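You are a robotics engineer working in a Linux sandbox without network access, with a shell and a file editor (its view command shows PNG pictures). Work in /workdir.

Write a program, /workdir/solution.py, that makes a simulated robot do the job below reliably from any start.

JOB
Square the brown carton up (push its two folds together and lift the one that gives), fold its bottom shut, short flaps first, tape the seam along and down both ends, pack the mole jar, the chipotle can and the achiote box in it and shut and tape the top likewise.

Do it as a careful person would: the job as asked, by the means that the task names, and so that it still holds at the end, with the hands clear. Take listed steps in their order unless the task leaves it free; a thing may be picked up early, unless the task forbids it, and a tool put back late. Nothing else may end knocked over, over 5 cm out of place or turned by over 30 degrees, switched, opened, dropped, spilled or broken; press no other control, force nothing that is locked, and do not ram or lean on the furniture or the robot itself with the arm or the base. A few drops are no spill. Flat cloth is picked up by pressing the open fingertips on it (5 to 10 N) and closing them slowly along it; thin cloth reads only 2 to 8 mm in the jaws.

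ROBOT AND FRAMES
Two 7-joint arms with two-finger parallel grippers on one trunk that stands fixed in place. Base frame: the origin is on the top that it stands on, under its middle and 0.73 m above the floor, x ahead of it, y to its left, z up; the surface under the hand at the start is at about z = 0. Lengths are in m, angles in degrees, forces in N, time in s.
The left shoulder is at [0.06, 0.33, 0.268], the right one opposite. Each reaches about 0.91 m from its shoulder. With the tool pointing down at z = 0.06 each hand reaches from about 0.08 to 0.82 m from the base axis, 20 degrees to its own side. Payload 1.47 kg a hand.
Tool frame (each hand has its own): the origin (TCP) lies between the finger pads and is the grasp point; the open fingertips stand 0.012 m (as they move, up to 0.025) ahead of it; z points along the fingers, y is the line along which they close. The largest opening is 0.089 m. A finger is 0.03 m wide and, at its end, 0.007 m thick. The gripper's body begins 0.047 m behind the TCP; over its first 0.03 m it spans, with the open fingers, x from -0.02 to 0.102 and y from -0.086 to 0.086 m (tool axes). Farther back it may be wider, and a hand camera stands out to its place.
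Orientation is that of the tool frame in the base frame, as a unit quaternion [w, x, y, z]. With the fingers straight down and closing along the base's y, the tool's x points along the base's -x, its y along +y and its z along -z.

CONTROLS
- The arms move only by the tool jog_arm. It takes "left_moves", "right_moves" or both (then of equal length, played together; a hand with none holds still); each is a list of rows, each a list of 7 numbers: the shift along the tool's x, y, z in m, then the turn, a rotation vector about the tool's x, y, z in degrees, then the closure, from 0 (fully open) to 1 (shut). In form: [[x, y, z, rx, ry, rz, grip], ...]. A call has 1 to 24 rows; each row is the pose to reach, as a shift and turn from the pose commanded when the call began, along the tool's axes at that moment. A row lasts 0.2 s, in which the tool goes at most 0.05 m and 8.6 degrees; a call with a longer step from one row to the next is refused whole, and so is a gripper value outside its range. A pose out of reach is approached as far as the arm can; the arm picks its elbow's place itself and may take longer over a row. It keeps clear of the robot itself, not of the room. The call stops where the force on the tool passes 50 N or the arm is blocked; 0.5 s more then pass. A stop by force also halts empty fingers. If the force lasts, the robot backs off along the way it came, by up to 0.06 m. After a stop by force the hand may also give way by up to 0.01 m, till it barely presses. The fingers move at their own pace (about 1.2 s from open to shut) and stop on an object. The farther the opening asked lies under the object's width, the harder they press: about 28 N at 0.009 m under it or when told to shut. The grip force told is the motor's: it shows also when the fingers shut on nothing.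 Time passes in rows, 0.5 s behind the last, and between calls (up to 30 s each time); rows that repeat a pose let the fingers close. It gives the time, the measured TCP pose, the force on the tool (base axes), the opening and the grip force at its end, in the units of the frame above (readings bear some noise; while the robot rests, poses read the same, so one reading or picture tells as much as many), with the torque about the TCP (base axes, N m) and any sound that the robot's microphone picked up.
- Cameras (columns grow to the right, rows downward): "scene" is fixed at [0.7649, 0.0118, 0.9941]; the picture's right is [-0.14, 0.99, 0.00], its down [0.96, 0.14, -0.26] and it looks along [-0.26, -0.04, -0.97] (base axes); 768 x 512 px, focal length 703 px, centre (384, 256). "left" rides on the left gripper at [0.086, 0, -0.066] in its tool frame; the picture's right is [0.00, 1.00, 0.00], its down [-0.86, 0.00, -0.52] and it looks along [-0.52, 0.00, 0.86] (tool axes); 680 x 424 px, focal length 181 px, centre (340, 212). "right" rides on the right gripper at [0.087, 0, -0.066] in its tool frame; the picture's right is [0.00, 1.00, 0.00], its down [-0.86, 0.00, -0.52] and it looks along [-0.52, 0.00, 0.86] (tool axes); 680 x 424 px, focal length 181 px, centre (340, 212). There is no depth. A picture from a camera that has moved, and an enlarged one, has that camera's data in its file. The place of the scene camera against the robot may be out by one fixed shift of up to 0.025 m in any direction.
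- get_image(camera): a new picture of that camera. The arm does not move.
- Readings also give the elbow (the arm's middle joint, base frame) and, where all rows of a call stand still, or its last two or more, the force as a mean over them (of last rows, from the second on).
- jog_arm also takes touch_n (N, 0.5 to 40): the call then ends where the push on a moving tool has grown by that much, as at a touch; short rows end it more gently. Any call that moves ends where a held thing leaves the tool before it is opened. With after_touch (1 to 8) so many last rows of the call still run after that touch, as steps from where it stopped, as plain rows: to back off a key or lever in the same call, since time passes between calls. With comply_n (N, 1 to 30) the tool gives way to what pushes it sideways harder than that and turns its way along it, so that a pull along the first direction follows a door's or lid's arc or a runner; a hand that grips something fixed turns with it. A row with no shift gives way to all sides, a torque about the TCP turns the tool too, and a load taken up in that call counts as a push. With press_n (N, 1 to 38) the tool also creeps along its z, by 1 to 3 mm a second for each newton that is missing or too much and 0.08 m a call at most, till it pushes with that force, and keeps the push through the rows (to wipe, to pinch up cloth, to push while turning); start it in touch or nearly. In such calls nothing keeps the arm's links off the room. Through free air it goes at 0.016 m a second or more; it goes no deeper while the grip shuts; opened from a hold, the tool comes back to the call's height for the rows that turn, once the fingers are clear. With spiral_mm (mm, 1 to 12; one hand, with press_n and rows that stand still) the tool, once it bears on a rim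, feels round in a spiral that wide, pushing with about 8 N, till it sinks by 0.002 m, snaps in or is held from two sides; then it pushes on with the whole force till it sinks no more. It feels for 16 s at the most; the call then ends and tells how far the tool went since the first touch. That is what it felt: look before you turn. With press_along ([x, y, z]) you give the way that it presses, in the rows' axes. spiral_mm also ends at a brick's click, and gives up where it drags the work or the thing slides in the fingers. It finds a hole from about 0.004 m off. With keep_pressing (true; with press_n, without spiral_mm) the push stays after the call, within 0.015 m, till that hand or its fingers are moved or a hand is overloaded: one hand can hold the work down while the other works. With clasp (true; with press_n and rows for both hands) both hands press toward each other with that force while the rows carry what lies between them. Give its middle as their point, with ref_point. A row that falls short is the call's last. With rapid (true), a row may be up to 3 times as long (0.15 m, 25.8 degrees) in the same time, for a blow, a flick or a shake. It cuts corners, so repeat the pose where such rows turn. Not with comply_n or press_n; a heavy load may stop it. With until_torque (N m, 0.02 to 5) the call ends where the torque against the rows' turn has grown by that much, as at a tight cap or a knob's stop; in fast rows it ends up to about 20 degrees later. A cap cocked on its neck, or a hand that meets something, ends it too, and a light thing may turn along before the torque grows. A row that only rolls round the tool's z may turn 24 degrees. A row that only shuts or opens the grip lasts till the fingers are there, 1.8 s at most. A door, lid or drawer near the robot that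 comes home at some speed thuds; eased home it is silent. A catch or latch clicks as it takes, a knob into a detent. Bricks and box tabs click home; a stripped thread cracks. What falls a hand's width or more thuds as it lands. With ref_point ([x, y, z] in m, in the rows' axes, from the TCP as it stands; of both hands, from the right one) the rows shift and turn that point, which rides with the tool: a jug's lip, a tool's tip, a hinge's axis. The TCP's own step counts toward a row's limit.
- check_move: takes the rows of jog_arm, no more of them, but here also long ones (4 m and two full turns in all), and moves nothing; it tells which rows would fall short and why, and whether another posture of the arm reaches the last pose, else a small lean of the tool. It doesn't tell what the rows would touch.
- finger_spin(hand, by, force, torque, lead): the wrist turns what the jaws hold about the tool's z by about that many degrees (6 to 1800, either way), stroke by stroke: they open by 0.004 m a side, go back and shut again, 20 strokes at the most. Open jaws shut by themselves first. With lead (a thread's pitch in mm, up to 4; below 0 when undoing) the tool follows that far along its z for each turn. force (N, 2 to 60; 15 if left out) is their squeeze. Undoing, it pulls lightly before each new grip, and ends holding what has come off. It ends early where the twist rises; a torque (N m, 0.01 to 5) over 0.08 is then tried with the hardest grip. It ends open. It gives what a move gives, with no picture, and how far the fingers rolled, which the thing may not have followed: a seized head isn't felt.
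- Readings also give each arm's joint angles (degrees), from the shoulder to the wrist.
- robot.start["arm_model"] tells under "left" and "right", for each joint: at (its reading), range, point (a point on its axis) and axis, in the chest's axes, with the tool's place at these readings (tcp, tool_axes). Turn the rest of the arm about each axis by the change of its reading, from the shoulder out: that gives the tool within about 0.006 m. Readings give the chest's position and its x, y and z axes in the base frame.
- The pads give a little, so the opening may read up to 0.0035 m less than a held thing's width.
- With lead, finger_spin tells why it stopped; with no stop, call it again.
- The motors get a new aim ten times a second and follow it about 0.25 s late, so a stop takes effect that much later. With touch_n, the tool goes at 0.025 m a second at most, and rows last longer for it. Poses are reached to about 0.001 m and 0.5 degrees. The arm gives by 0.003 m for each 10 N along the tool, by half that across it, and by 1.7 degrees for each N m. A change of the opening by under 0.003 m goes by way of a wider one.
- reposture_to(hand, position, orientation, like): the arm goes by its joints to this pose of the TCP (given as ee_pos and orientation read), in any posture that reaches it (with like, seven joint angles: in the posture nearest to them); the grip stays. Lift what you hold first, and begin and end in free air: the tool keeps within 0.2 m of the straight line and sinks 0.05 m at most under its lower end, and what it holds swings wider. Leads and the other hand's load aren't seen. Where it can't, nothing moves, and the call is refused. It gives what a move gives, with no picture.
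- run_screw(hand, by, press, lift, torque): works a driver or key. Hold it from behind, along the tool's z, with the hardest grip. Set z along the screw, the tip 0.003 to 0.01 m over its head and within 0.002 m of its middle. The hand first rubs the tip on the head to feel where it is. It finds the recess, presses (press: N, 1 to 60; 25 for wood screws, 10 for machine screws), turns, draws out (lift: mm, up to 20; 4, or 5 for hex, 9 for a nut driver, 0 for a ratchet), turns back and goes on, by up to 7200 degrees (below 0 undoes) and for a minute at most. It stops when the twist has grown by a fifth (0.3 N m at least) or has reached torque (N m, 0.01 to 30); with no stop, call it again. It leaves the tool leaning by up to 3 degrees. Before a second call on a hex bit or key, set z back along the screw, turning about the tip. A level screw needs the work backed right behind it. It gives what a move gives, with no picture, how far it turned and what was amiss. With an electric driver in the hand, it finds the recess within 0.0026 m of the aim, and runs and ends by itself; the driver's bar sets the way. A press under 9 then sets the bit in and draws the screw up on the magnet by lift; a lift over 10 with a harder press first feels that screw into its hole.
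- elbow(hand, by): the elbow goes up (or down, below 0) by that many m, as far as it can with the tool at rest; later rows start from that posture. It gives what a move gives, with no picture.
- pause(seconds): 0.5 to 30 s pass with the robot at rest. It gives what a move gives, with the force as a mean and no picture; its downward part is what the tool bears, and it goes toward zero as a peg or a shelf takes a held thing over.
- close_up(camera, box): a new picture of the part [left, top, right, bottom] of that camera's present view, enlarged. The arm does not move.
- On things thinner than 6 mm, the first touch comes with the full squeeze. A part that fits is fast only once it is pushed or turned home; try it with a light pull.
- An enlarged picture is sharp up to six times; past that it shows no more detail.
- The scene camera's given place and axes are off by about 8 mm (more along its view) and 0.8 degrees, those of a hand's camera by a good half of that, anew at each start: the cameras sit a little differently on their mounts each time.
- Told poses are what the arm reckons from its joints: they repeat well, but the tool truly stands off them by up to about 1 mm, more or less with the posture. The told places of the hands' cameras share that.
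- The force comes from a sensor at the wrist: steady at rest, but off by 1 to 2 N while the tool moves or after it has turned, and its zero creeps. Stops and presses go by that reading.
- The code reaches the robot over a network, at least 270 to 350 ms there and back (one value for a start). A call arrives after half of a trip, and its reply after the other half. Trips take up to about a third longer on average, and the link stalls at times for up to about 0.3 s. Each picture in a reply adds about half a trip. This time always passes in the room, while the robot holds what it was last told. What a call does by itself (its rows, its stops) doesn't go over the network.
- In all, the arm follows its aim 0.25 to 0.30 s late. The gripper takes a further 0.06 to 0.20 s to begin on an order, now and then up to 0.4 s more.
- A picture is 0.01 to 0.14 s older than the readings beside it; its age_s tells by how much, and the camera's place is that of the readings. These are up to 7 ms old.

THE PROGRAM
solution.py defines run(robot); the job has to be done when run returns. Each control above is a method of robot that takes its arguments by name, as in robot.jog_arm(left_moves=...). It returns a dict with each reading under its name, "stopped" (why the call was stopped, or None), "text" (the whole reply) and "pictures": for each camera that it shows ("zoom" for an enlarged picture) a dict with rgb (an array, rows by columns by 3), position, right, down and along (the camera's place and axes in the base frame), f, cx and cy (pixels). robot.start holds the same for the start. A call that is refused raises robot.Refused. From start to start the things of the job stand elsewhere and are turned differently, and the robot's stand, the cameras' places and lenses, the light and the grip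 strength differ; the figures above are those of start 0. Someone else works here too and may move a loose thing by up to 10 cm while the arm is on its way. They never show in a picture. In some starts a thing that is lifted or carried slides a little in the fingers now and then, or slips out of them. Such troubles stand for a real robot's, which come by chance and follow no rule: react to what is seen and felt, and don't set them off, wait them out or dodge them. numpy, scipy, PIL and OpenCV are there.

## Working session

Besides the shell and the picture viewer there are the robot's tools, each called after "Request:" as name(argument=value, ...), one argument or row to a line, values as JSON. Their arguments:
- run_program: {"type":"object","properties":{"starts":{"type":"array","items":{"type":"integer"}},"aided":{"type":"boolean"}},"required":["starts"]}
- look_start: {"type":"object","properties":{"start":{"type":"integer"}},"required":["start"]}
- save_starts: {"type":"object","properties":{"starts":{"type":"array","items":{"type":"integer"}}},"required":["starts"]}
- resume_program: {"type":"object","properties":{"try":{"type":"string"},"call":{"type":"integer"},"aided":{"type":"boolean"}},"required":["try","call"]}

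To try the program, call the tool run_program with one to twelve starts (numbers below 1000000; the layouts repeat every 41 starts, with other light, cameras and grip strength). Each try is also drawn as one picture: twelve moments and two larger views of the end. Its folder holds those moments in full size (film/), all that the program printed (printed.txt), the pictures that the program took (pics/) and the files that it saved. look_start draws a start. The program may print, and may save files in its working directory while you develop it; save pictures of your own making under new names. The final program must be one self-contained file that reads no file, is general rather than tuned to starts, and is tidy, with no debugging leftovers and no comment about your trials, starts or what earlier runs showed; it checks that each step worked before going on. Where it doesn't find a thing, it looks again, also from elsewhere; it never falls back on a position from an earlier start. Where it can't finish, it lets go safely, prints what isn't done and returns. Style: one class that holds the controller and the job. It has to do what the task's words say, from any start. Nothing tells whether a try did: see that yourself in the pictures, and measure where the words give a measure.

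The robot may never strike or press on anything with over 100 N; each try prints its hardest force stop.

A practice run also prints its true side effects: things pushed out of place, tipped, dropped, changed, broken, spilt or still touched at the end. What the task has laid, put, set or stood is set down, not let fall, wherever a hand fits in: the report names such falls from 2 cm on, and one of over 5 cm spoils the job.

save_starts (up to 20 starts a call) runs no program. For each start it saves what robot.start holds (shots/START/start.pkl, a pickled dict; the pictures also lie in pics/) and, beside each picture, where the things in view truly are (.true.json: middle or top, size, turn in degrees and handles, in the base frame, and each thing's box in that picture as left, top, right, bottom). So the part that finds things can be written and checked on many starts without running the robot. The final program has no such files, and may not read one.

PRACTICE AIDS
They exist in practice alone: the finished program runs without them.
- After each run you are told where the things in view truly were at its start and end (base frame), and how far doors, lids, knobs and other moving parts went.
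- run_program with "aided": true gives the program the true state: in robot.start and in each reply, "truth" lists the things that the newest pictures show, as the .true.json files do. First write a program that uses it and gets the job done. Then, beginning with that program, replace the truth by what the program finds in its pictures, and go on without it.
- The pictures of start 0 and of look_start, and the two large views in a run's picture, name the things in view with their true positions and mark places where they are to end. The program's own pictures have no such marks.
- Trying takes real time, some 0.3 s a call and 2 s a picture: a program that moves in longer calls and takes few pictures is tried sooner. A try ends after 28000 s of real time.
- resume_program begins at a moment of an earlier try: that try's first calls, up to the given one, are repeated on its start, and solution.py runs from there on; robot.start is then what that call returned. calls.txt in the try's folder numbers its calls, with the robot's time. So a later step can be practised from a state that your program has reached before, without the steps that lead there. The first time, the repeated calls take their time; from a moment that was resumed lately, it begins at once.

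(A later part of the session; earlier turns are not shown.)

```bash
cd /workdir && cat src/c_motion.py
```

```text
class Packer:
    """Drives both arms and does the job."""

    def __init__(self, robot):
        self.robot, self.reply = robot, robot.start
        self.rng = np.random.default_rng(0)
        self.arm = {h: Arm(robot.start["arm_model"][h], np.array(robot.start["chest position"])) for h in HANDS}
        self.aim = {h: (*self.measured(h), 0.0) for h in HANDS}  # commanded place, axes and grip
        self.held = {}  # hand: the name of what it holds
        self.home = {}  # name: the pose that a thing was first taken from, and the hand's pose to set it there
        self.things = {}  # name: obstacle blocks
        self.pose = {}  # name: x, y and heading
        self.form = "flat"  # the carton's shape
        self.upright = False  # whether its top is up
        self.free = -0.6, 0.46  # between these y the table is known to be free of the room
        self.table_end = None  # how far out the carton's middle may stand
        self.taped_at = None  # the carton's heading when the last strip was laid
        self.new_strip = False  # whether a strip has been laid and not yet looked at
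        self.lie = "tape gun"  # how the gun lies on the table
        self.gun_tilt = 0.0  # how far the gun is tilted in the fingers
        self.taping_tilt = 0.0  # the tilt for which the carton has been set
        self.failures = 0  # how often the present step has gone wrong
        self.holding_down = False  # whether the left hand presses on the carton
        self.sounds = []
        self.cameras = {"left": new_camera(1), "right": new_camera(1), "scene": new_camera(0.5)}

    # ------------------------------------------------------------ readings

    def measured(self, hand):
        w, x, y, z = self.reply[hand + "_orientation"]
        return np.array(self.reply[hand + "_ee_pos"]), Rotation.from_quat([x, y, z, w]).as_matrix()

    def joints(self, hand):
        return np.array(self.reply[hand + "_joint angles"])

    def force(self, hand):
        return np.array(self.reply.get(hand + "_mean force", self.reply[hand + "_wrist_force"]))

    def width(self, hand):
        return self.reply[hand + "_gripper_width"]

    def tool_balls(self, hand, grip):
        """Balls round a hand and what it holds, in its tool frame."""
        load = np.reshape(LOADS.get(self.held.get(hand), ()), (-1, 4))
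        if hand == "right":
            load[:, :3] = load[:, :3] @ rot(Y, self.gun_tilt).T
        return np.vstack([hand_balls(grip), load])

    def check_held(self):
        for hand, name in self.held.items():
            if self.width(hand) < WIDTHS[name] - 0.008 or self.reply[hand + "_gripper_force"] < 6:
                self.call("pause", seconds=2)
                if self.width(hand) < WIDTHS[name] - 0.008:
                    del self.held[hand]
                    self.note(name, self.pose[name])
                    raise Trouble(f"the {name} has slipped from the fingers")

    # -------------------------------------------------------------- moving

    def move(self, steps, step=0.04, turn=7.5, **options):
        """Plays steps {hand: (place, axes, grip)} one after the other. Tells whether they ran to their end."""
        rows, last = [], dict(self.aim)
        for goals in steps:
            n = max(steps_between(last[h], goal, step, turn) for h, goal in goals.items())
            rows += [dict(zip(goals, row)) for row in zip(*(between(last[h], goal, n) for h, goal in goals.items()))]
            last.update(goals)
        while rows:
            batch, before = rows[:int(np.ceil(len(rows) / np.ceil(len(rows) / 22)))], dict(self.aim)
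            moves = {}
            for h in batch[0]:
                self.guard(h, [row[h] for row in batch])
                p0, R0, _ = self.aim[h]
                moves[h + "_moves"] = [np.r_[R0.T @ (p - p0), rotvec(R0.T @ R), g].tolist() for p, R, g in (r[h] for r in batch)]
            self.call("jog_arm", **moves, **options)
            self.aim.update(batch[-1])
            stopped = self.reply["stopped"]
            if stopped:
                if "as much as" not in stopped: print("halt", stopped[8:100])  # DEV
                self.settle(before, batch[0])
            self.check_held()
            if stopped:
                row = min(int(re.search(r"row (\d+)", stopped + "row 99")[1]), len(batch))
                return PARTED in stopped and self.move(rows[row - 1:], step, turn, **options)
            rows = rows[len(batch):]
            for h, (place, axes, grip) in batch[-1].items():
                (p, R), give = self.measured(h), norm(self.force(h))
                if norm(place - p) > 0.006 + 0.0012 * give or norm(rotvec(axes.T @ R)) > 3 + 0.4 * give:
                    print("astray", h, place - p, self.joints(h), self.reply["text"].split("time:")[0])  # DEV
                    self.aim[h], stopped = (p, R, grip), True
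            if stopped:
                return False
        return True

    def call(self, control, **arguments):
        self.reply = getattr(self.robot, control)(**arguments)
        self.sounds += (self.reply.get("heard") or "").replace(",", " ").split()

    def settle(self, before, moving):
        """After a stop both hands stay where they are; the left one takes up its push on the carton again."""
        self.aim = {h: (*self.measured(h), self.aim[h][2]) for h in HANDS}
        if self.holding_down and "left" not in moving:
            self.move([{"left": before["left"]}])

    def go(self, hand, *poses, **options):
        return self.move([{hand: pose} for pose in poses], **options)

    def shift(self, hand, by, **options):
        return self.go(hand, moved(self.aim[hand], by), **options)

    def grip(self, hand, closure):
        return self.go(hand, moved(self.aim[hand], 0, closure))

    def press(self, hand, way, newtons, rest, give, most):
        """Edges along a way till the push, over the force at rest, is as asked. give: metres for each newton."""
        gone = 0.0
        for _ in range(12):
            missing = newtons + (self.force(hand) - rest) @ way
            if abs(missing) < 0.3 + 0.08 * newtons:
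                return True
            by = float(np.clip(missing * give, -0.008, min(0.008, most - gone)))
            gone += by
            if abs(by) < 1e-4 or not self.shift(hand, by * way, step=0.004):
                break
        return abs(missing) < 0.4 * newtons

    # ------------------------------------------------------------ planning

    def blocks(self, but=()):
        return [b for name, blocks in self.things.items() if name not in but for b in blocks]

    def body(self, hand, q, grip):
        """Centres and radii of the balls round an arm, its hand and its load."""
        arm, tool = self.arm[hand], self.tool_balls(hand, grip)
        p, R = arm.pose(q)
        return (np.concatenate([arm.balls(q), p[:, None] + tool[:, :3] @ np.swapaxes(R, 1, 2)], 1),
                np.r_[arm.radii, tool[:, 3]])

    def standing(self, hand):
        centres, radii = self.body(hand, self.joints(hand)[None], self.aim[hand][2])
        return centres[0], radii

    def hand_gap(self, hand, path, but=(), avoid=None):
        """How near a hand and its load come to the things, and to the balls to avoid, along a path."""
        path = densify(path)
        tools = [self.tool_balls(hand, grip) for _, _, grip in path]
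        centres = np.array([p + tool[:, :3] @ R.T for (p, R, _), tool in zip(path, tools)])
        gap = gap_to_blocks(centres, tools[0][:, 3], self.blocks(but)).min()
        return gap if avoid is None else min(gap, gap_to_balls(centres, tools[0][:, 3], *avoid).min() - 0.01)

    def follow(self, hand, q, path, avoid=None):
        """Tracks a path from each posture. Gives their marks (above 0: it can be done) and their tracks."""
        arm, tracks, worst, haste = self.arm[hand], [], np.zeros(len(q)), np.zeros(len(q))
        for p, R, _ in densify(path):
            new, error = arm.solve(q, p, R, 3)
            worst, haste = np.maximum(worst, error / 0.004), np.maximum(haste, np.abs(new - q).max(1))
            tracks.append(new)
            q = new
        tracks = np.stack(tracks, 1)
        balls = arm.balls(tracks.reshape(-1, 7))
        gap = gap_to_blocks(balls, arm.radii, self.blocks())
        if avoid is not None:
            gap = np.minimum(gap, gap_to_balls(balls, arm.radii, *avoid) - 0.01)
        gap, slack = gap.reshape(len(q), -1).min(1), arm.slack(tracks).min(1)
        mark = np.minimum.reduce([(gap - 0.005) / 0.05, (slack - 3) / 25, (45 - haste) / 28]).clip(None, 1)
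        return np.where(worst > 1, np.minimum(mark, 0) - np.log(np.maximum(worst, 1)), mark), tracks

    def explain(self, hand, track):  # DEV
        if track is None: return print(hand, "no posture")  # DEV
        arm = self.arm[hand]; G = {n: gap_to_blocks(arm.balls(track)[:, :, None], arm.radii[:, None], b).min(0) for n, b in self.things.items()}  # DEV
        n = min(G, key=lambda n: G[n].min())  # DEV
        print(hand, n, "gap %.3f ball %d slack %.0f haste %.0f" % (G[n].min(), G[n].argmin(), arm.slack(track).min(), np.abs(np.diff(track, axis=0)).max(initial=0)), track[arm.slack(track).argmin()].round())  # DEV
    def guard(self, hand, rows):
        """Refuses rows that would run the arm into something."""
        arm = self.arm[hand]
        track = self.follow(hand, self.joints(hand)[None], [self.aim[hand]] + rows[::-3][::-1])[1][0]
        gaps = gap_to_blocks(arm.balls(track), arm.radii, self.blocks())
        if gaps.min() < min(0, gaps[0] - 0.005):
            self.explain(hand, track)  # DEV
            raise Trouble(f"the {hand} arm would hit something")

    def plan(self, hand, path, avoid=None, tries=160):
        """The best posture to begin a path in: its mark and its track."""
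        now = self.joints(hand)
        q = self.arm[hand].postures(path[0][0], path[0][1], now, self.rng, tries)
        if not len(q):
            return -9.0, None
        marks, tracks = self.follow(hand, q, path, avoid)
        elbow = self.arm[hand].balls(q)[:, 6, 2]
        far = 0.0004 * (1 + 2 * self.failures) * norm(q - now)
        best = np.argmax(np.minimum(marks, 0.3 + 0.25 * marks) - far + 0.6 * elbow - np.abs(q) @ AWKWARD - (marks < 0))
        return marks[best], tracks[best]

    def route(self, hand, goal, margin=0.03):
        """Postures by which an arm gets to a goal through free air, with this margin or, failing that, a smaller one."""
        arm, grip, start = self.arm[hand], self.aim[hand][2], self.joints(hand)
        blocks, other, own = self.blocks(), self.standing(OTHER[hand]), len(ARM_BALLS)

        def gaps(q):
            centres, radii = self.body(hand, q, grip)
            foot = [block(arm.points[0] - 0.15 * UP, np.eye(3), (0.11, 0.11, 0.3))]
            return np.minimum.reduce([gap_to_blocks(centres, radii, blocks), gap_to_balls(centres, radii, *other) - 0.01,
                                      gap_to_blocks(centres[:, own - 4:], radii[own - 4:], foot),
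                                      gap_to_balls(centres[:, own - 3:], radii[own - 3:], centres[:, :7], radii[:7]),
                                      gap_to_balls(centres[:, own + 1:], radii[own + 1:], centres[:, 7:12], radii[7:12]) + 0.01])

        ends = gaps(np.array([start, goal])) - 0.003

        def free(a, b):
            q = np.linspace(a, b, int(np.abs(b - a).max() / 3) + 2)
            need = np.minimum(margin, np.minimum(ends[0] + 0.0005 * norm(q - start), ends[1] + 0.0005 * norm(q - goal)))
            return (gaps(q) >= need).all()

        def chain(tree, k):
            return [] if k < 0 else chain(tree, tree[k][1]) + [tree[k][0]]

        if hand not in self.held and free(start, goal):
            return [goal]
        line = np.linspace(start, goal, 5)
        p, R = arm.pose(line)
        for rise in (0, 0.04, 0.08, 0.13):  # the tool keeps over the straight line, and as low as it can
            places = np.linspace(p[0], p[-1], 5) + rise * vec(0, 0.8, 1, 0.8, 0)[:, None] * UP
            way = arm.solve(line, places, R, 8, turned=False)[0]
            if arm.slack(way[1:-1]).min() > 5 and all(map(free, way, way[1:])):
                return way[1:]
        trees = [(start, -1)], [(goal, -1)]
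        for tree in trees:  # straight up is the likeliest way out
            p, R = arm.pose(tree[0][0][None])
            for rise in (0.06, 0.13, 0.22):
                q = arm.solve(tree[-1][0][None], p[0] + rise * UP, R[0], 8)[0][0]
                if q[3] > 35 and free(tree[-1][0], q):
                    tree.append((q, len(tree) - 1))
        pairs = sorted(product(range(len(trees[0])), range(len(trees[1]))), key=max)
        for attempt in range(int(4.5 / margin)):
            for i, j in pairs:
                if free(trees[0][i][0], trees[1][j][0]):
                    way, short = chain(trees[0], i) + chain(trees[1], j)[::-1], []
                    while len(way) > 1:
                        way = way[next(k for k in range(len(way) - 1, 0, -1) if k == 1 or free(way[0], way[k])):]
                        short.append(way[0])
                    return short
            side, pairs = attempt % 2, []
            target = start + (goal - start) * self.rng.random() + self.rng.normal(0, 20 + attempt / 25, 7)
            target = np.clip(target, arm.range[0] + 8, arm.range[1] - 8)
            k = int(np.argmin([norm(q - target) for q, _ in trees[side]]))
            origin = trees[side][k][0]
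            q = origin + (target - origin) * min(1, self.rng.uniform(20, 90) / norm(target - origin))
            if q[3] > 35 and free(origin, q):
                trees[side].append((q, k))
                mate = int(np.argmin([norm(w - q) for w, _ in trees[1 - side]]))
                pairs = [(mate, len(trees[1]) - 1) if side else (len(trees[0]) - 1, mate)]
        if margin > 0.005:
            return self.route(hand, goal, margin / 2)
        print("route", start.round(), goal.round(), ends, len(trees[0]), len(trees[1]))  # DEV
        raise Trouble(f"there is no free way for the {hand} arm")

    def swing(self, hand, q, depth=0):
        """Goes to a posture along the straight line between the joint angles."""
        way = np.linspace(self.joints(hand), q, 15)
        p, R = self.arm[hand].pose(way)
        bulge = norm(p - np.linspace(p[0], p[-1], 15)).max()
        short = np.ptp(way, axis=0).max() < (45 if hand in self.held else 100)
        if depth >= 3 or (short and bulge < 0.12 and p[:, 2].min() > min(p[0, 2], p[-1, 2]) - 0.03):
            try:
                before = dict(self.aim)
                self.call("reposture_to", hand=hand, position=p[-1].tolist(), like=q.tolist(),
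                          orientation=np.roll(Rotation.from_matrix(R[-1]).as_quat(), 1).tolist())
                self.aim[hand], stopped = (*self.measured(hand), self.aim[hand][2]), self.reply["stopped"]
                if np.abs(q - self.joints(hand)).max() > 8 or stopped: print("swing", hand, q.round(), self.joints(hand), stopped)  # DEV
                if stopped:
                    self.settle(before, [hand])
                self.check_held()
                if not stopped:
                    return
                if PARTED not in stopped or depth > 4:
                    raise Trouble(f"the {hand} arm was stopped on its way")
            except self.robot.Refused as refusal:
                print("refused", hand, depth, q.round(), refusal)  # DEV
                if depth >= 3:
                    if not self.go(hand, *[(a, b, self.aim[hand][2]) for a, b in zip(p[2::3], R[2::3])]):
                        raise Trouble(f"the {hand} arm cannot get on")
                    return
        self.swing(hand, (self.joints(hand) + q) / 2, depth + 1)
        self.swing(hand, q, depth + 1)

    def glide(self, hand, path):
        """Takes a load to the start of a path along straight lines. Tells whether the arm can go that way."""
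        now, goal, other = self.aim[hand], path[0], self.standing(OTHER[hand])
        high = [moved(w, (max(now[0][2], goal[0][2]) - w[0][2]) * UP) for w in (now, *between(now, goal, 2))]
        for lead in ([now, goal], [now, high[1], goal], [now, *high, goal]):
            if self.hand_gap(hand, lead, avoid=other) > 0.002 and self.follow(hand, self.joints(hand)[None], lead + path, other)[0][0] > 0.15:
                return self.go(hand, *lead[1:], step=0.03)
        print("no glide", hand)  # DEV
        return False

    def reach(self, steps):
        """Brings the hands to the first of the steps, in postures that suit all of them."""
        goals = {}
        for hand in steps[0]:
            if hand in self.held and self.glide(hand, [step[hand] for step in steps]):
                return
            avoid = None if OTHER[hand] in steps[0] else self.standing(OTHER[hand])
            mark, track = self.plan(hand, [step[hand] for step in steps], avoid)
            if mark < 0.4: print("reach", round(mark, 2), end=" "); self.explain(hand, track)  # DEV
            if mark < -0.1:
                raise Trouble(f"the {hand} arm has no room to work")
            goals[hand] = track[0]

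        def room(hand):
            return gap_to_balls(*self.body(hand, goals[hand][None], 0), *self.standing(OTHER[hand]))[0]

        for hand in sorted(goals, key=room, reverse=True):
            for q in self.route(hand, goals[hand]):
                self.swing(hand, q)
        self.move(steps[:1])

    def choose(self, way, options, but=("carton", "table"), best=-np.inf, first=None, enough=ROOMY):
        """The first option whose way leaves hands and arms enough room, or else the one that leaves most, and its mark.

        With first, the hands' room counts in only so many steps."""
        choice = None
        for option in options:
            steps = way(option)
            paths = {hand: [step[hand] for step in steps] for hand in steps[0]}
            mark = min(self.hand_gap(hand, path[:first], but) for hand, path in paths.items()) / 0.02
            for hand, path in paths.items():
                if mark > best:
                    mark = min(mark, self.plan(hand, path, tries=40)[0])
            if mark > best:
                best, choice = mark, option
            if best > enough:
                break
        return choice, best

    def least_mark(self, needs, best):
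        """The least of the marks for each (way, options); it is only worked out as long as it is over best."""
        mark = np.inf
        for way, options in needs:
            if mark > best:
                mark = min(mark, self.choose(way, options, best=best)[1])
        return mark
```

```bash
cd /workdir && cat src/f_pack.py; sed -n 1,75p src/b_sight.py; cat dev/dry.py; cat build.py; cat go.sh
```

```text
    # ------------------------------------------------------------- packing

    @staticmethod
    def goods_grasp(name, point, out, play, lean=None, roll=0):
        """The left hand at a thing that stands at a point, with its camera toward out and its fingers this much wider."""
        height, offset, usual = GRASPS[name]
        lean = usual if lean is None else lean
        return (point + offset * out + (height + 0.02 * abs(sin(roll))) * UP, rot(out, roll) @ frame(-UP * cos(lean) - out * sin(lean), out),
                1 - (WIDTHS[name] + play) / OPENING if play else 1.0)

    @staticmethod
    def berth(name, pose):
        """Where a thing is to stand, and the side for the hand's camera.

        The three stand in a row across the middle, where the short flaps pass them when they are creased."""
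        middle, along, across = axes_of(pose, left=True)
        side = {"mole jar": 1, "chipotle can": -1}.get(name)
        return (middle + 0.054 * side * across, -side * across) if side else (middle + 0.009 * along, -along)

    def pick(self, name):
        def way(pose, option):
            roll, onward, turn = option
            grasp = self.goods_grasp(name, vec(*pose[:2], 0), rot(UP, turn + pose[2] * boxy) @ X, 0.024, roll=roll)
            return [grasp] + onward * [moved(grasp, 0.215 * UP), *(step["left"] for step in self.stow_way(name, self.pose["carton"]))]

        boxy, toward = name == "achiote box", heading(self.berth(name, self.pose["carton"])[1])
        turns = (0, 180) if boxy else [toward + turn for turn in sorted(range(-180, 180, 20), key=abs)]
        self.take("left", name, way, list(product((0, 14, -14) if boxy else (0,), (1, 0), turns)))
        self.shift("left", 0.1 * UP, step=0.015)

    def stow_way(self, name, pose, _=None, play=0):
        """The way down into the carton. The box ends short of its berth, where the fingers have room beside it."""
        point, out = self.berth(name, pose)
        lean = GRASPS[name][2]
        track = (0.215, 0.018, 15 * (name == "mole jar")), (0.125, 0.014, 2), (0.085, 0.014, 2), (0.068, 0.003, lean), (0.026, 0, lean)
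        if name == "achiote box":
            track = (0.215, -0.039, lean), (0.03, -0.039, lean)
        return [{"left": self.goods_grasp(name, point + off * out + rise * UP, out, play, tilt)} for rise, off, tilt in track]

    def leave_berth(self, name):
        """Lets go of a thing and takes the hand out of the carton."""
        steps = self.stow_way(name, self.pose["carton"], play=0.009)[::-1]
        print("set", self.aim["left"][0] - steps[0]["left"][0], self.force("left"))  # DEV
        self.held.pop("left", None)
        self.grip("left", steps[0]["left"][2])
        self.move(steps, step=0.015, turn=4)
        self.go("left", moved(self.aim["left"], 0.02 * UP, 0.0))

    def seen_inside(self, name):
        """How far from its berth a thing's top is seen in the carton."""
        views, top = self.find("carton")[1:2], SHAPES[name][-1:]
        point, out = self.berth(name, self.pose["carton"])
        if name == "achiote box":
            views[0].hide(drum(0.032, 0.07, 0.074, self.berth("mole jar", self.pose["carton"])[0]))
        pose = search(views, top, *around((*point[:2], heading(out)), 0.09 if self.failures else 0.045, 0.015))
        self.report(name, pose, quality(views, top, pose)); print("berth", pose[:2] - point[:2])  # DEV
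        if quality(views, top, pose) < 0.45:
            raise Trouble(f"the {name} is not to be seen in the carton")
        return vec(*pose[:2], 0) - point

    def nudge(self, name, off):
        """Grips a thing where it stands in the carton and slides it to its berth: the box in short hops."""
        hops = int(np.ceil(norm(off) / 0.021)) if name == "achiote box" else 1
        steps = self.stow_way(name, self.pose["carton"] + off / hops, play=0.012)
        low = moved(steps[-1]["left"], -0.024 * UP)
        for step in steps:
            self.come_down(step)
        for _ in range(hops):
            self.grip("left", low[2])
            self.come_down({"left": low})
            self.grip("left", 1.0)
            self.shift("left", 0.002 * UP - off / hops, step=0.004, touch_n=6)
        self.leave_berth(name)

    def stow(self, name):
        self.set_for(PACKING, *((partial(self.stow_way, other), [None]) for other in GOODS if other in self.pose))
        self.pick(name)
        steps = self.approach("carton", partial(self.stow_way, name))[0]
        if not self.move(steps[1:], step=0.008, turn=3, touch_n=4):
            self.show("blocked")  # DEV
            raise Trouble(f"the {name} does not go in")
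        if self.shift("left", -0.036 * UP, step=0.002, touch_n=4):
            raise Trouble(f"the {name} does not reach the bottom")
        self.leave_berth(name)

    def pack(self, name):
        """Puts a thing in the carton, unless it has fallen into it, and sees that it stands in its berth."""
        if name in self.pose and (not self.failures or self.attempt(f"find the {name} on the table", partial(self.find, name))):
            self.stow(name)
        else:
            self.reach(self.stow_way(name, self.pose["carton"], play=0.03)[:1])
        for _ in range(4):
            off = self.seen_inside(name)
            self.things.pop(name, None)
            self.pose.pop(name, None)
            if norm(off) < 0.009:
                return
            self.nudge(name, off)
        raise Trouble(f"the {name} does not stay in its place in the carton")

    # ------------------------------------------------------------- the job

    def steps(self):
        def shut(side):
            return [(f"set the carton straight to shut its {side}", self.face_the_gun),
                    (f"fold the short {side} flaps", self.fold_short_flaps), (f"fold the long {side} flaps", self.fold_long_flaps),
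                    (f"tape the first half of the {side} seam", self.tape_half), ("turn the carton round", self.turn_round),
                    (f"tape the second half of the {side} seam", self.tape_half)]

        return [("find the things", self.survey), ("square the carton", self.square), ("stand it bottom up", partial(self.tip_over, 0, "tube")),
                *shut("bottom"), ("lay it on its side", partial(self.tip_over, 1, "lying")), ("stand it upright", partial(self.tip_over, 2, "open")),
                *((f"pack the {name}", partial(self.pack, name)) for name in GOODS), *shut("top"), ("take the hands away", self.stand_back)]

    def back_off(self, for_good=False):
        """Lifts the hands off the work and puts back what they hold."""
        if "carton" in self.pose:
            self.note("carton", self.pose["carton"])
        self.holding_down &= not for_good
        for hand in HANDS[self.holding_down:]:
            for _ in range(4):
                if self.hand_gap(hand, [self.aim[hand]], ("leaflet", "room")) < 0.02:
                    self.shift(hand, 0.05 * UP, step=0.01, touch_n=15)
        for hand in list(self.held):
            self.put_back(hand)

    def attempt(self, text, *actions):
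        """Tells whether the actions have worked."""
        try:
            for action in actions:
                action()
        except (Trouble, self.robot.Refused) as trouble:
            print(f"Trying to {text}: {trouble}.")
            self.trouble(text, trouble)  # DEV
            return False
        return True

    def do_job(self):
        steps = self.steps()
        for number, (text, step) in enumerate(steps):
            if not self.begin(number, text): continue  # DEV
            for self.failures in range(TRIES):
                if self.attempt(text, step):
                    break
                self.attempt("back off", partial(self.back_off, self.failures == TRIES - 1))
            else:
                self.attempt("take the hands away", self.stand_back)
                print("Not done: " + "; ".join(text for text, _ in steps[number:]) + ".")
                return
        print("The carton is packed, and taped shut at the bottom and the top.")


def run(robot):
    Packer(robot).do_job()


# ------------------------------------------------------------------ sight

LONG, SHORT, WALL, FLAP, CARD = 0.24, 0.17, 0.101, 0.086, 0.004  # the carton's panels
END, FLANK = LONG / 2 + CARD, SHORT / 2 + CARD  # from its middle to the outer faces of its walls
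TUBE = WALL / 2 + FLAP  # from its middle to the rim of its open flaps
TALL, LOW = WALL + FLAP + CARD / 2, WALL + CARD  # its height with one side open and with both shut
HUB = vec(0.129, 0.026, 0)  # middle of the tape roll, from the middle of the gun's handle
GOODS = {"mole jar": (0.054, 0.054, 0.068), "chipotle can": (0.056, 0.056, 0.046), "achiote box": (0.085, 0.045, 0.03)}


def slab(length, width, low, high, at=(0, 0, 0)):
    """A prism: its lower and its upper corners."""
    ring = [(x * length / 2, y * width / 2) for x, y in ((1, 1), (-1, 1), (-1, -1), (1, -1))]
    return np.array([[(x, y, z) for x, y in ring] for z in (low, high)]) + at


def drum(radius, low, high, at=(0, 0, 0)):
    return np.array([[(1.02 * radius * cos(a), 1.02 * radius * sin(a), z) for a in range(0, 360, 30)] for z in (low, high)]) + at


def sides(height):
    """The two long walls of a standing carton, with their flaps up to this height."""
    return [slab(2 * END - CARD, CARD, 0, height, s * (FLANK - CARD / 2) * Y) for s in (-1, 1)]


def as_it_lies(prism, lie):
    """A part of the tape gun when the gun lies in one of the ways that it may have fallen."""
    roll, pitch, height = LIES[lie]
    return (prism - 0.029 * UP) @ (rot(Y, -pitch) @ rot(X, roll)).T + height * UP


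# The gun's roll and pitch, and the height of its handle.
LIES = {"tape gun": (0, 0, 0.029), "upside down": (180, 4.5, 0.02), "on edge": (-90, 20.6, 0.032)}
HANDLE = slab(0.128, 0.022, 0.013, 0.045, (0.002, 0, 0))
REELS = drum(0.053, 0.005, 0.053, HUB), drum(0.013, 0.005, 0.053, (0.233, -0.034, 0))  # the tape roll and the roller
SLEEVE = np.array(sides(2 * TUBE) + [slab(CARD, 2 * FLANK - CARD, CARD, 2 * TUBE - CARD, s * (END - CARD / 2) * X) for s in (-1, 1)])
LEAFLET_LEAN = rot(Y, -25.4)
# What things look like: prisms, each with the colour that fills it and a weight. A carton's x runs along its seam.
SHAPES = {
    "flat": [(slab(LONG + SHORT - 0.005, 2 * TUBE, 0.003, 0.011), "brown", 1)],
    "lying tube": [(SLEEVE[..., [0, 2, 1]] + (0, -TUBE, FLANK), "brown", 1)],
    "lying": [(slab(2 * END, TALL, 0, 2 * FLANK), "brown", 1)],
    "tube": [(SLEEVE, "brown", 1)],
    "tall trough": [(np.array(sides(2 * TUBE) + [slab(2 * END, 2 * FLANK, 0, TALL - CARD)]), "brown", 1)],
    "low trough": [(np.array(sides(TALL) + [slab(2 * END, 2 * FLANK, 0, LOW - CARD)]), "brown", 1)],
    "tall": [(slab(2 * END, 2 * FLANK, 0, TALL), "brown", 1)],
    "open": [(np.array([*(SLEEVE - (2 * TUBE - TALL) * UP).clip((-1, -1, 0)), slab(LONG, SHORT, 0, 0.072)]), "brown", 1)],
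    "low": [(slab(2 * END, 2 * FLANK, 0, LOW), "brown", 1)],
    "tape gun": [(drum(0.037, 0.053, 0.055, HUB), "red", 1), (HANDLE, "red", 1)],
    **{lie: [(as_it_lies(HANDLE, lie), "some red", 1), *((as_it_lies(part, lie), "tape", 0.6) for part in parts)]
       for lie, parts in (("upside down", [REELS[0][:, 1:6] - 0.01 * Y]), ("on edge", REELS))},
    "mole jar": [(drum(0.027, 0.013, 0.072), "dark", 1), (drum(0.027, 0.06, 0.072), "dark", -1),
                 (drum(0.026, 0.071, 0.072), "gold", 1.5)],
    "chipotle can": [(drum(0.028, 0.009, 0.05), "dark", 1), (drum(0.028, 0.044, 0.05), "dark", -1),
                     (drum(0.028, 0.048, 0.05), "grey", 0.3)],
    "achiote box": [(slab(0.085, 0.045, 0.004, 0.034), "grey", -0.5), (slab(0.085, 0.045, 0.004, 0.034), "yellow", 0.5)],
    "tray": [(slab(0.299, 0.149, 0.011, 0.012), "line", 1), (slab(0.284, 0.134, 0.011, 0.012), "line", -1)],
    "leaflet": [(slab(0.001, width, z - half, z + half, (0, y, 0)) @ LEAFLET_LEAN.T, "tinted", weight)
                for z in (0.075, 0.218) for y in (0.05, -0.05, 0.15, -0.15)
                for width, half, weight in ((0.086, 0.036, 2), (0.104, 0.065, -1))]}
# How each colour is told from redness, yellowness and lightness, all against the carton's brown: 1 is sure, -1 is not.
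COLOURS = {
    "brown": lambda r, y, l: np.minimum((r + 0.5 * y + 0.16) / 0.1, (r + 0.14) / 0.06).clip(-1, 1) * (r < 0.62) * (y < 0.45),
    "red": lambda r, y, l: (r - 0.5 * y - 0.42) / 0.25,
    "some red": lambda r, y, l: COLOURS["red"](r, y, l).clip(-0.15),
    "tape": lambda r, y, l: np.minimum((r + y - 0.25) / 0.15, (r - 0.02) / 0.06).clip(-0.3),
    "dark": lambda r, y, l: np.minimum.reduce([(r + 0.05) / 0.1, (0.4 - y) / 0.15, (-0.35 - l) / 0.3]),
    "gold": lambda r, y, l: np.minimum.reduce([(y - r - 0.06) / 0.07, (0.12 - r) / 0.07, (0.5 - y) / 0.12]),
    "yellow": lambda r, y, l: np.maximum((r + y - 0.15) / 0.25, np.minimum(  # in glare it is only light, and not grey
        (r + y + 0.4) / 0.12, (l - np.minimum(cv2.blur(l, (91, 91)) + 0.1, 0.25)) / 0.12)).clip(-0.5, 1) * (l > -1),
    "tinted": lambda r, y, l: ((r + 0.15) / 0.08).clip(0, 1) * (r < 0.3) * (y < 0.3),
    "grey": lambda r, y, l: (-0.24 - 0.3 * (l - 0.1).clip(0, 0.6) - r - y) / 0.12,
    "line": lambda r, y, l: (cv2.morphologyEx(l, cv2.MORPH_BLACKHAT, np.ones((9, 9))) - 0.06) / 0.25 * (r < -0.1)}
"""Dry run of all steps in the kinematic mock: python3 dev/dry.py START [first last]; sensor checks are ignored."""
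import os; os.environ['OMP_NUM_THREADS']=os.environ['OPENBLAS_NUM_THREADS']='1'
import sys,glob,re,time,os,pickle,traceback,numpy as np
sys.path.insert(0,'/workdir/dev'); sys.path.insert(0,'/workdir')
from mock import Mock
np.set_printoptions(precision=3, suppress=True, linewidth=160)
def load():
    src=''
    for f in sorted(glob.glob('/workdir/%s/*.py'%os.environ.get('SRC','src'))):
        s=open(f).read()
        if os.path.basename(f)[0]>='e':
            s=s.replace('raise Trouble(','(')
            s=''.join(l for l in s.splitlines(True) if '# DEV' not in l or 'DRY' in l)
        src+=s
    ns={}; f='/tmp/dry_src_%d.py'%(os.getpid()%50); open(f,'w').write(src); exec(compile(src,f,'exec'),ns); return ns
def true(ns,s):
    import tab
    vec,rot,UP=ns['vec'],ns['rot'],ns['UP']; T=tab.truth(s); o={}
    i=T['brown carton inside']; o['carton']=vec(*(i['top']+rot(UP,i['yaw']-90)@vec(-.045,.085,0))[:2],i['yaw'])
    t=T['carton leaflet']; o['leaflet']=vec(*(t['centre']+rot(UP,t['yaw']-90)@vec(.096,0,0))[:2],t['yaw']-90)
    if 'red tape gun' in T: g=T['red tape gun']; o['tape gun']=vec(*(g['centre']+rot(UP,g['yaw'])@vec(-.092,-.017,0))[:2],g['yaw'])
    if 'aluminum tray' in T: g=T['aluminum tray']; o['tray']=vec(*g['centre'][:2],g['yaw']+90)
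    for n in ns['GOODS']:
        if n in T: o[n]=vec(*T[n]['centre'][:2],T[n]['yaw'])
    o.setdefault('tape gun',vec(*{30:(.812,-.444,186),16:(.71,-.364,185),18:(.688,-.432,170),7:(.713,-.509,161),8:(.649,-.47,160),4:(.636,-.414,196),5:(.676,-.427,157)}.get(s,(o['carton'][0]+.08,-.46,180))))
    j,c,b=ns['GOODS']; o.setdefault(c,o.get('tray',vec(.4,.3,0)))
    if j not in o: o[j]=2*o[c]-o[b]
    if b not in o: o[b]=vec(*(2*o[c]-o[j])[:2],o['tray'][2]+90)
    return o
def make(start):
    ns=load()
    class Dry(ns['Packer']):
        def report(s,*a): pass
        def show(s,*a): pass
        def trouble(s,*a): pass
        def survey(s):
            if os.environ.get('SEE'): return ns['Packer'].survey(s)
            for n,p in true(ns,start).items(): s.note(n,p)
            s.fence((.09,.02)); s.table_end=s.pose['carton'][0]+.04; s.stand_back()
        def find(s,name,cameras=None): return []
        def press(s,*a,**k): return True
        def check_strip(s,*a,**k): s.new_strip=False
        def seen_inside(s,name): return np.zeros(3)
        def check_held(s): pass
        def handle_width(s): return 70.
        def squeeze(s): s.sq=getattr(s,'sq',0)+5; return s.sq
        def force(s,h): return np.array([0,0,10.*s.holding_down*(h=='left')])
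        def width(s,h): return 0
    d=Dry(Mock(ns,start)); return ns,d
def record(d):
    m=d.robot; rec=[]
    def wrap(f):
        def g(**k):
            q0=m.q['right'][0].copy(); c0=m.cmd['right']; r=f(**k); q1=m.q['right'][0]
            if 'right' in d.held and 'roll' not in [x.name for x in traceback.extract_stack()]:
                from scipy.spatial.transform import Rotation as Rot
                if 'hand' in k: rows=list(zip(*m.arm['right'].pose(np.linspace(q0,q1,int(3+np.abs(q1-q0).max()/10))[1:])))
                else: rows=[(c0[0]+c0[1]@x[:3],c0[1]@Rot.from_rotvec(x[3:6],degrees=True).as_matrix()) for x in k.get('right_moves',[])]
                rec.extend(rows+rows[-1:]*4)
            return r
        return g
    m.jog_arm=wrap(m.jog_arm); m.reposture_to=wrap(m.reposture_to); return rec
def risk(d,rec):
    up=np.mean([R[2,2]>-.8 for _,R in rec])*.2*len(rec)
    if not os.environ.get('RISK'): return ' <%.0f>'%up
    import dropsim; rng=np.random.default_rng(0); N=int(os.environ['RISK'])
    E=np.array([dropsim.drop(rec,k,d.deck(),d.pose['carton'],d.pose['tape gun'][0]+.12,rng) for k in np.linspace(8,len(rec)-18,N)])
    return ' <%.0f: %.0f%%>'%(up,100*np.mean(E[:,2]<-.02))
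def one(a):
    import io,contextlib
    start,last=a; ns,d=make(start); T=time.process_time(); out=''; S={}; rec=record(d)
    for k,(text,f) in enumerate(d.steps()[:last+1]):
        buf=io.StringIO(); bad=False; m=d.robot; del rec[:]
        S[k]=pickle.loads(pickle.dumps(({a:b for a,b in d.__dict__.items() if a not in ('robot','reply','arm')},m.q,m.g,m.cmd)))
        with contextlib.redirect_stdout(buf):
          for d.failures in range(3):
            try: f(); bad=False; break
            except ns['Trouble'] as e: print('TROUBLE',e,[x.name for x in traceback.extract_tb(e.__traceback__)][1:6]); bad=True; d.attempt('back off',d.back_off)
        buf=io.StringIO(''.join(l for l in buf.getvalue().splitlines(True) if not re.match('no glide|reach 0.[2-4]',l)))
        if rec and not bad: out+=risk(d,rec)
        if buf.getvalue(): out+='\n   [%d] '%k+buf.getvalue().strip().replace('\n','; ')
        if k in (3,7,14,18): out+=' (%.2f %.2f %.0f)'%tuple(d.pose['carton']%(9,9,180)-(0,9*(d.pose['carton'][1]<0),0))
        if bad: break
    if 'SRC' not in os.environ: pickle.dump(S,open('/workdir/dev/drystates/drystate_%d.pkl'%start,'wb'))
    return re.sub(r'(?<=\d)\.(?=[ \]])','',re.sub(r'(?<=\S) +',' ','%d: cpu %.0f'%(start,time.process_time()-T)+out))
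if __name__=='__main__':
    from multiprocessing import Pool
    last=int(sys.argv[2]) if len(sys.argv)>2 else 99
    starts=range(41) if sys.argv[1]=='all' else [int(a) for a in sys.argv[1].split(',')]
    for o in Pool(2).imap(one,[(s,last) for s in starts]): print(o,flush=True)
"""build.py [exp.py]: dev solution = src/*.py + dev harness + experiment; 'final' strips DEV lines."""
import glob,sys,re
src=''.join(open(f).read() for f in sorted(glob.glob('/workdir/src/*.py')))
if sys.argv[1]=='final':
    src=''.join(l for l in src.splitlines(True) if '# DEV' not in l)
else:
    src+=open('/workdir/dev/harness.py').read()+open(sys.argv[1]).read()
open('/workdir/solution.py','w').write(src)
compile(src,'solution.py','exec')
#!/bin/bash
# go.sh first last [run]   -> dev solution playing these steps (from the run's state)
cd /workdir; if [ -z "$3" ]; then S=None; else S="('$3',$1)"; fi
printf "def run(robot):\n    Dev(robot,$S).play($1,$2)\n" > exp.py; python3 build.py exp.py
```

```bash
cd /workdir && python3 build.py final && diff -rq src src_067; sed -n 215,275p src/b_sight.py; cat dev/drystate.py
```

```text
def calibrate(views, pose):
    """Finds the flat carton's pose and the cameras' errors together, from its edges in all the views."""
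    half, marks = (LONG + SHORT) / 2, []
    edges = [(vec(0, s * TUBE, 0), s * Y, X * np.linspace(-0.01, 0.19, 12)[:, None], 0.004, 0.014) for s in (-1, 1)]
    for s, low, high in ((-1, 0, 0.008), (1, 0.006, 0.014)):
        edges += [(vec(s * (half - 0.003), side * 0.093, 0), s * X, Y * np.linspace(-0.03, 0.03, 5)[:, None], low, high)
                  for side in (-1, 1)]
    for view in views:
        rough, brown = fit([view], SHAPES["flat"], pose, (0.015, 0.015, 2))[0], view.colour("brown")
        for middle, out, along, low, high in edges:
            for spot in middle + along:
                line = view.project(placed(spot + (low + high) / 2 * UP + out * np.linspace(-0.016, 0.016, 65)[:, None], rough))[0]
                values = view.read(brown, line)
                if view.read(view.seen, line).min() > 0.9 and values[:8].mean() > 0.8 and values[-8:].mean() < -0.7:
                    inside = ((values - values[-8:].mean()) / (1 - values[-8:].mean())).sum() - 0.5
                    pixel = [np.interp(inside, np.arange(65), line[:, k]) for k in (0, 1)]
                    ends = [[spot + z * UP + 0.01 * k * np.cross(UP, out) for k in (-1, 1)] for z in (low, high)]
                    marks.append((view, pixel, ends))
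    cameras = list({id(v.camera): v.camera for v in views}.values())
    groups = [(v, [c is v.camera for c in cameras].index(True), *(np.array([m[k] for m in marks if m[0] is v]) for k in (1, 2)))
              for v in views]
    doubt = np.array([[0.003] * 3 + [0.005] * 3 if c.trust == 1 else [0.015] * 3 + [0.01] * 3 for c in cameras])

    def misfit(x):
        errors, out = x[3:].reshape(-1, 6) * doubt, [x[3:] / 2] * 4
        for view, k, pixels, ends in groups:
            if len(pixels):
                ends = view.project(placed(ends, pose + x[:3] * (0.01, 0.01, 1)), errors[k])[0]
                way, off = unit(ends[:, :, 1] - ends[:, :, 0]), pixels[:, None] - ends[:, :, 0]
                out.append((way[..., 0] * off[..., 1] - way[..., 1] * off[..., 0]).min(1) / 1.2)
        return np.concatenate(out)

    result = optimize.least_squares(misfit, np.zeros(3 + doubt.size), loss="soft_l1")
    if len(marks) > 40 and np.percentile(np.abs(result.fun[-len(marks):]), 90) < 2:
        for camera, error in zip(cameras, result.x[3:].reshape(-1, 6) * doubt):
            camera.error = error
        return pose + result.x[:3] * (0.01, 0.01, 1)
    return pose


# ---------------------------------------------------------------- the job

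PARTED = "held thing"  # a stop with these words also comes when fingers that pressed on something come off it
GUN_GRIP = 0.045  # the fingers take the handle this far from its middle, toward the roll
# How far the hand may lean toward the handle's end, best first. For taping, a lean keeps the wrist high over the leaflet.
TAPING_TILTS, CARRYING = (18, 14, 10, 5, 0, -6, -12), [(tilt, False) for tilt in (0, -6, -12, -24, 10)]
ROLLER, ROLLER_RADIUS = vec(-0.191, -0.033, 0.008), 0.012  # in the frame of the tool that holds the gun
TRIES = 5  # at each step
# Headings of the carton's seam that suit each piece of work, best first.
TIPPING, TAPING, PACKING = (95, 105, 85, 115, 75), (95, 102, 109, 116, 123), (105, 95, 115, 85, 125, 75)
ROOMY = 0.6  # a mark at which a way is good enough
ROLLS = (10, 0, 20, -10, 32, -22, 45, -35)  # how far a hand may lean toward the robot, best first
STYLES = [(roll, lean) for lean in (0, 20) for roll in ROLLS]  # likewise for a clasp, with more lean to the side
# How the goods are gripped: the TCP's height, its place from their middle toward the camera, and the tool's lean.
GRASPS = {"mole jar": (0.052, 0.006, 17), "chipotle can": (0.048, 0.006, 17), "achiote box": (0.034, 0.002, 8)}
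WIDTHS = {"tape gun": 0.022, **{name: size[1] for name, size in GOODS.items()}}
# Balls round each thing, in the frame of the tool that holds it.
LOADS = {"tape gun": [(-.188, -.034, .008, .03), (-.084, .026, .008, .058), (-.14, -.025, .008, .03),
                      (.1, 0, .008, .02), (.06, 0, .008, .02), (-.04, 0, .008, .03)],
         "mole jar": [(0, 0, .015, .042)], "chipotle can": [(0, 0, .022, .036)],
         "achiote box": [(-.02, 0, .013, .028), (.02, 0, .013, .028)]}
import sys; sys.path.insert(0,'/workdir/dev')
from dry import *
def at(start,k):
    ns,d=make(start); S=pickle.load(open('/workdir/dev/drystates/drystate_%d.pkl'%start,'rb'))[k]
    d.__dict__.update(S[0]); d.robot.q,d.robot.g,d.robot.cmd=S[1:]; d.reply=d.robot.rep(); return ns,d
```

```bash
cd /workdir && ls -d runs/067*; for s in 4126 4130; do d=$(ls -d runs/067*$s* | head -1); echo == $d; grep -nE "place|reach|Trying|==|step" $d/out.txt | cut -c1-170 | head -60; done
```

```text
runs/067_start4100
runs/067_start4101
runs/067_start4103
runs/067_start4110
runs/067_start4115
runs/067_start4116
runs/067_start4120
runs/067_start4121
runs/067_start4124
runs/067_start4126
runs/067_start4130
runs/067_start4136
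== runs/067_start4126
1:== 0 find the things call 0 t=0
13:== 1 square the carton call 8 t=15
23:== 2 stand it bottom up call 36 t=85
28:== 3 set the carton straight to shut its bottom call 56 t=119
32:== 4 fold the short bottom flaps call 74 t=154
39:== 5 fold the long bottom flaps call 110 t=228
43:== 6 tape the first half of the bottom seam call 134 t=266
59:== 7 turn the carton round call 188 t=357
69:== 8 tape the second half of the bottom seam call 236 t=445
82:== 9 lay it on its side call 293 t=545
90:== 10 stand it upright call 327 t=612
95:== 11 pack the mole jar call 348 t=647
104:== 12 pack the chipotle can call 373 t=702
111:== 13 pack the achiote box call 398 t=756
122:== 14 set the carton straight to shut its top call 439 t=843
123:reach 0.34 left carton gap 0.022 ball 17 slack 20 haste 7 [  -0.   46.    5.   74. -155.  -74. -101.]
127:== 15 fold the short top flaps call 457 t=888
135:== 16 fold the long top flaps call 494 t=969
139:== 17 tape the first half of the top seam call 518 t=1007
152:== 18 turn the carton round call 560 t=1084
156:reach -1.24 left room gap -0.057 ball 9 slack 12 haste 18 [-50. -54.  99. 112.  53.  52. 163.]
157:Trying to turn the carton round: the left arm has no room to work.
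158:TROUBLE 577 set_for_tape>swivel>carry>approach>reach
159:reach -0.28 left room gap -0.009 ball 10 slack 1 haste 18 [-54. -40. 110. 114.  35.  42. 174.]
160:Trying to turn the carton round: the left arm has no room to work.
161:TROUBLE 577 set_for_tape>swivel>carry>approach>reach
162:reach -0.38 left room gap -0.014 ball 9 slack 2 haste 17 [-54. -41. 109. 114.  37.  43. 173.]
163:Trying to turn the carton round: the left arm has no room to work.
164:TROUBLE 577 set_for_tape>swivel>carry>approach>reach
165:reach -0.02 left room gap 0.004 ball 10 slack 13 haste 17 [-55. -39. 108. 116.  50.  44. 162.]
172:== 19 tape the second half of the top seam call 613 t=1212
185:== 20 take the hands away call 662 t=1302
== runs/067_start4130
1:== 0 find the things call 0 t=0
12:== 1 square the carton call 10 t=17
22:== 2 stand it bottom up call 38 t=101
27:== 3 set the carton straight to shut its bottom call 57 t=131
31:== 4 fold the short bottom flaps call 76 t=172
38:== 5 fold the long bottom flaps call 118 t=249
42:== 6 tape the first half of the bottom seam call 142 t=286
55:== 7 turn the carton round call 186 t=358
56:reach 0.16 left room gap 0.013 ball 6 slack 8 haste 18 [-152.  -51.  167.   60.   48.   55.   38.]
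60:reach -0.18 left room gap -0.004 ball 6 slack 2 haste 20 [-154.  -49.  173.   64.   43.   51.   40.]
61:Trying to turn the carton round: the left arm has no room to work.
62:TROUBLE 201 set_for_tape>swivel>carry>approach>reach
63:reach -0.33 left room gap -0.011 ball 6 slack 8 haste 18 [-146.  -50.  167.   63.   47.   51.   42.]
64:Trying to turn the carton round: the left arm has no room to work.
65:TROUBLE 201 set_for_tape>swivel>carry>approach>reach
66:reach 0.12 left room gap 0.011 ball 6 slack 11 haste 20 [ 98.  50. -67. 100.  21.  38. 164.]
74:== 8 tape the second half of the bottom seam call 244 t=496
75:reach -0.07 left room gap 0.108 ball 0 slack 1 haste 14 [ 17.  61.  34.  31.   5.  67. 122.]
87:== 9 lay it on its side call 298 t=584
95:== 10 stand it upright call 335 t=670
100:== 11 pack the mole jar call 355 t=727
110:== 12 pack the chipotle can call 401 t=808
117:== 13 pack the achiote box call 426 t=861
120:Trying to pack the achiote box: the achiote box has slipped from the fingers.
133:== 14 set the carton straight to shut its top call 484 t=975
134:place -0.32 [  0.638  -0.091 -64.   ]
135:place -0.21 [  0.662  -0.093 -71.   ]
139:== 15 fold the short top flaps call 501 t=1025
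146:== 16 fold the long top flaps call 535 t=1092
150:== 17 tape the first half of the top seam call 559 t=1128
154:Trying to tape the first half of the top seam: the tape gun has slipped from the fingers.
160:Trying to tape the first half of the top seam: the tape gun has slipped from the fingers.
166:reach -0.04 right leaflet gap 0.003 ball 11 slack 9 haste 7 [ 24.  66. -51. 100. -12. -86.  58.]
176:Trying to tape the first half of the top seam: the right arm would hit something.
182:reach -0.08 right leaflet gap 0.001 ball 14 slack 10 haste 6 [ 23.  64. -48. 101. -14. -85.  55.]
191:Trying to tape the first half of the top seam: the right arm would hit something.
197:reach -0.05 right leaflet gap 0.003 ball 14 slack 9 haste 7 [ 25.  65. -51. 101. -12. -86.  57.]
206:Trying to tape the first half of the top seam: the right arm would hit something.
```

```bash
cd /workdir && cat > /tmp/m30.py <<'E'
import sys; sys.path.insert(0,'/workdir/dev')
from drystate import *
from functools import partial
s,k=int(sys.argv[1]),int(sys.argv[2])
ns,d=at(s,k); vec=ns['vec']; wrap=ns['wrap']
print({n:p for n,p in d.pose.items()}, d.table_end, [a.points[0] for a in d.arm.values()])
d.gun_tilt=d.hold_for_gun([(t,False) for t in ns['TAPING_TILTS']],0.42)[0][0]; print('tilt',d.gun_tilt)
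now=d.pose['carton']; T=time.time()
for margin in (.015,.04,.075,.11):
  print('margin',margin)
  for turn in ns['TAPING']:
    o=''
    for y in np.arange(-0.21,0.1,0.03):
        pose=d.off_leaflet(vec(.43+margin,y,now[2]+wrap(turn-now[2],180)),margin); d.note('carton',pose)
        o+=' %5.2f(%.2f)'%(d.least_mark([(partial(d.strip_way,pose),[None])],-9),pose[0])
    print(turn,o)
print(time.time()-T)
E
python3 /tmp/m30.py 30 14; sed -n 1,12p runs/067_start4130/out.txt | cut -c1-150
```

```text
{'carton': array([  0.585,  -0.065, -75.   ]), 'leaflet': array([ 0.478, -0.117, 10.   ]), 'tape gun': array([  0.812,  -0.444, 186.   ])} 0.7186082233250238 [array([0.06 , 0.33 , 0.268]), array([ 0.06 , -0.33 ,  0.268])]
tilt -6
margin 0.015
95  -0.85(0.61) -0.86(0.60) -1.02(0.59) -1.02(0.59) -1.08(0.58) -1.08(0.58) -1.08(0.57) -1.08(0.57) -1.08(0.56) -1.08(0.56) -1.08(0.55)
102  -0.75(0.60) -0.75(0.59) -0.75(0.59) -0.76(0.58) -0.76(0.58) -0.80(0.57) -0.80(0.57) -0.80(0.56) -0.79(0.56) -0.78(0.55) -0.78(0.55)
109  -1.03(0.61) -1.03(0.61) -1.04(0.60) -1.03(0.60) -1.16(0.59) -1.16(0.59) -1.16(0.58) -1.16(0.58) -1.16(0.57) -1.16(0.57) -1.16(0.56)
116  -0.78(0.63) -0.78(0.62) -0.78(0.61) -0.78(0.61) -0.76(0.60) -0.85(0.60) -0.92(0.59) -0.99(0.59) -0.99(0.58) -0.75(0.58) -0.99(0.57)
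123  -0.35(0.64) -0.35(0.63) -0.35(0.63) -0.35(0.62) -0.35(0.62) -0.36(0.61) -0.32(0.60) -0.33(0.60) -0.38(0.59) -0.42(0.59) -0.36(0.58)
margin 0.04
95  -1.04(0.63) -1.04(0.63) -1.04(0.62) -1.04(0.62) -1.04(0.61) -1.06(0.60) -1.06(0.60) -1.05(0.59) -1.05(0.59) -1.04(0.58) -1.05(0.58)
102  -1.06(0.62) -1.06(0.62) -1.06(0.61) -1.15(0.61) -1.15(0.60) -1.15(0.60) -1.15(0.59) -1.15(0.59) -1.15(0.58) -1.15(0.58) -1.15(0.57)
109  -0.72(0.64) -0.72(0.63) -0.91(0.63) -0.69(0.62) -0.77(0.62) -0.87(0.61) -0.84(0.61) -0.80(0.60) -0.94(0.60) -1.05(0.59) -1.04(0.59)
116  -0.33(0.65) -0.33(0.65) -0.33(0.64) -0.33(0.64) -0.30(0.63) -0.42(0.62) -0.35(0.62) -0.43(0.61) -0.46(0.61) -0.42(0.60) -0.40(0.60)
123   0.11(0.66)  0.10(0.66)  0.10(0.65)  0.10(0.65)  0.10(0.64)  0.10(0.64)  0.07(0.63) -0.03(0.63) -0.04(0.62) -0.07(0.61) -0.18(0.61)
margin 0.075
95  -0.75(0.67) -0.82(0.66) -1.06(0.66) -1.12(0.65) -1.15(0.65) -1.14(0.64) -1.14(0.64) -1.14(0.63) -1.14(0.62) -1.15(0.62) -1.14(0.61)
102  -0.63(0.66) -0.65(0.65) -0.73(0.65) -0.81(0.64) -0.84(0.64) -0.99(0.63) -0.99(0.63) -0.99(0.62) -0.99(0.62) -1.00(0.61) -0.99(0.61)
109  -0.09(0.67) -0.09(0.67) -0.32(0.66) -0.23(0.66) -0.20(0.65) -0.31(0.65) -0.22(0.64) -0.26(0.64) -0.28(0.63) -0.41(0.63) -0.42(0.62)
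116   0.31(0.69)  0.30(0.68)  0.25(0.68)  0.13(0.67)  0.18(0.67)  0.08(0.66)  0.06(0.66)  0.06(0.65)  0.02(0.64) -0.02(0.64) -0.06(0.63)
123   0.74(0.70)  0.74(0.69)  0.74(0.69)  0.59(0.68)  0.53(0.68)  0.49(0.67)  0.45(0.67)  0.41(0.66)  0.38(0.66)  0.35(0.65)  0.31(0.65)
margin 0.11
95  -0.16(0.70) -0.19(0.70) -0.48(0.69) -0.54(0.69) -0.89(0.68) -0.76(0.68) -0.60(0.67) -0.90(0.67) -0.59(0.66) -0.59(0.66) -0.59(0.65)
102  -0.06(0.70) -0.00(0.69) -0.10(0.69) -0.17(0.68) -0.24(0.67) -0.40(0.67) -0.45(0.66) -0.41(0.66) -0.52(0.65) -0.23(0.65) -0.23(0.64)
109   0.25(0.71)  0.37(0.70)  0.34(0.70)  0.31(0.69)  0.28(0.69)  0.24(0.68)  0.22(0.68)  0.22(0.67)  0.21(0.67)  0.21(0.66)  0.19(0.66)
116   0.67(0.72)  0.55(0.72)  0.63(0.71)  0.61(0.71)  0.58(0.70)  0.56(0.70)  0.54(0.69)  0.55(0.69)  0.52(0.68)  0.51(0.68)  0.47(0.67)
123   1.00(0.73)  0.94(0.73)  0.75(0.72)  0.66(0.72)  0.50(0.71)  0.46(0.71)  0.75(0.70)  0.68(0.70)  0.60(0.69)  0.67(0.69)  0.60(0.68)
14.282710790634155
== 0 find the things call 0 t=0
 see carton 0.665 -0.126 97 q0.87 
 see leaflet 0.457 -0.126 12 q0.23 
 see carton 0.677 -0.126 98 q0.95 err -2 -3 -0.1
 see carton 0.681 -0.125 98 q-2.92 err 2 -2 -0.2
 see leaflet 0.481 -0.119 10 q0.23 
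 see gun 0.811 -0.449 185 q0.84 err 0 -3 0.3
 see box 0.800 0.178 261 q0.89 err 3 -1 -0.5
 see can 0.710 0.197 245 q0.54 err 6 -2 0.0
 see jar 0.614 0.218 234 q0.65 err 3 -1 0.0
 see tray 0.707 0.198 168 q0.46 
== 1 square the carton call 10 t=17
```

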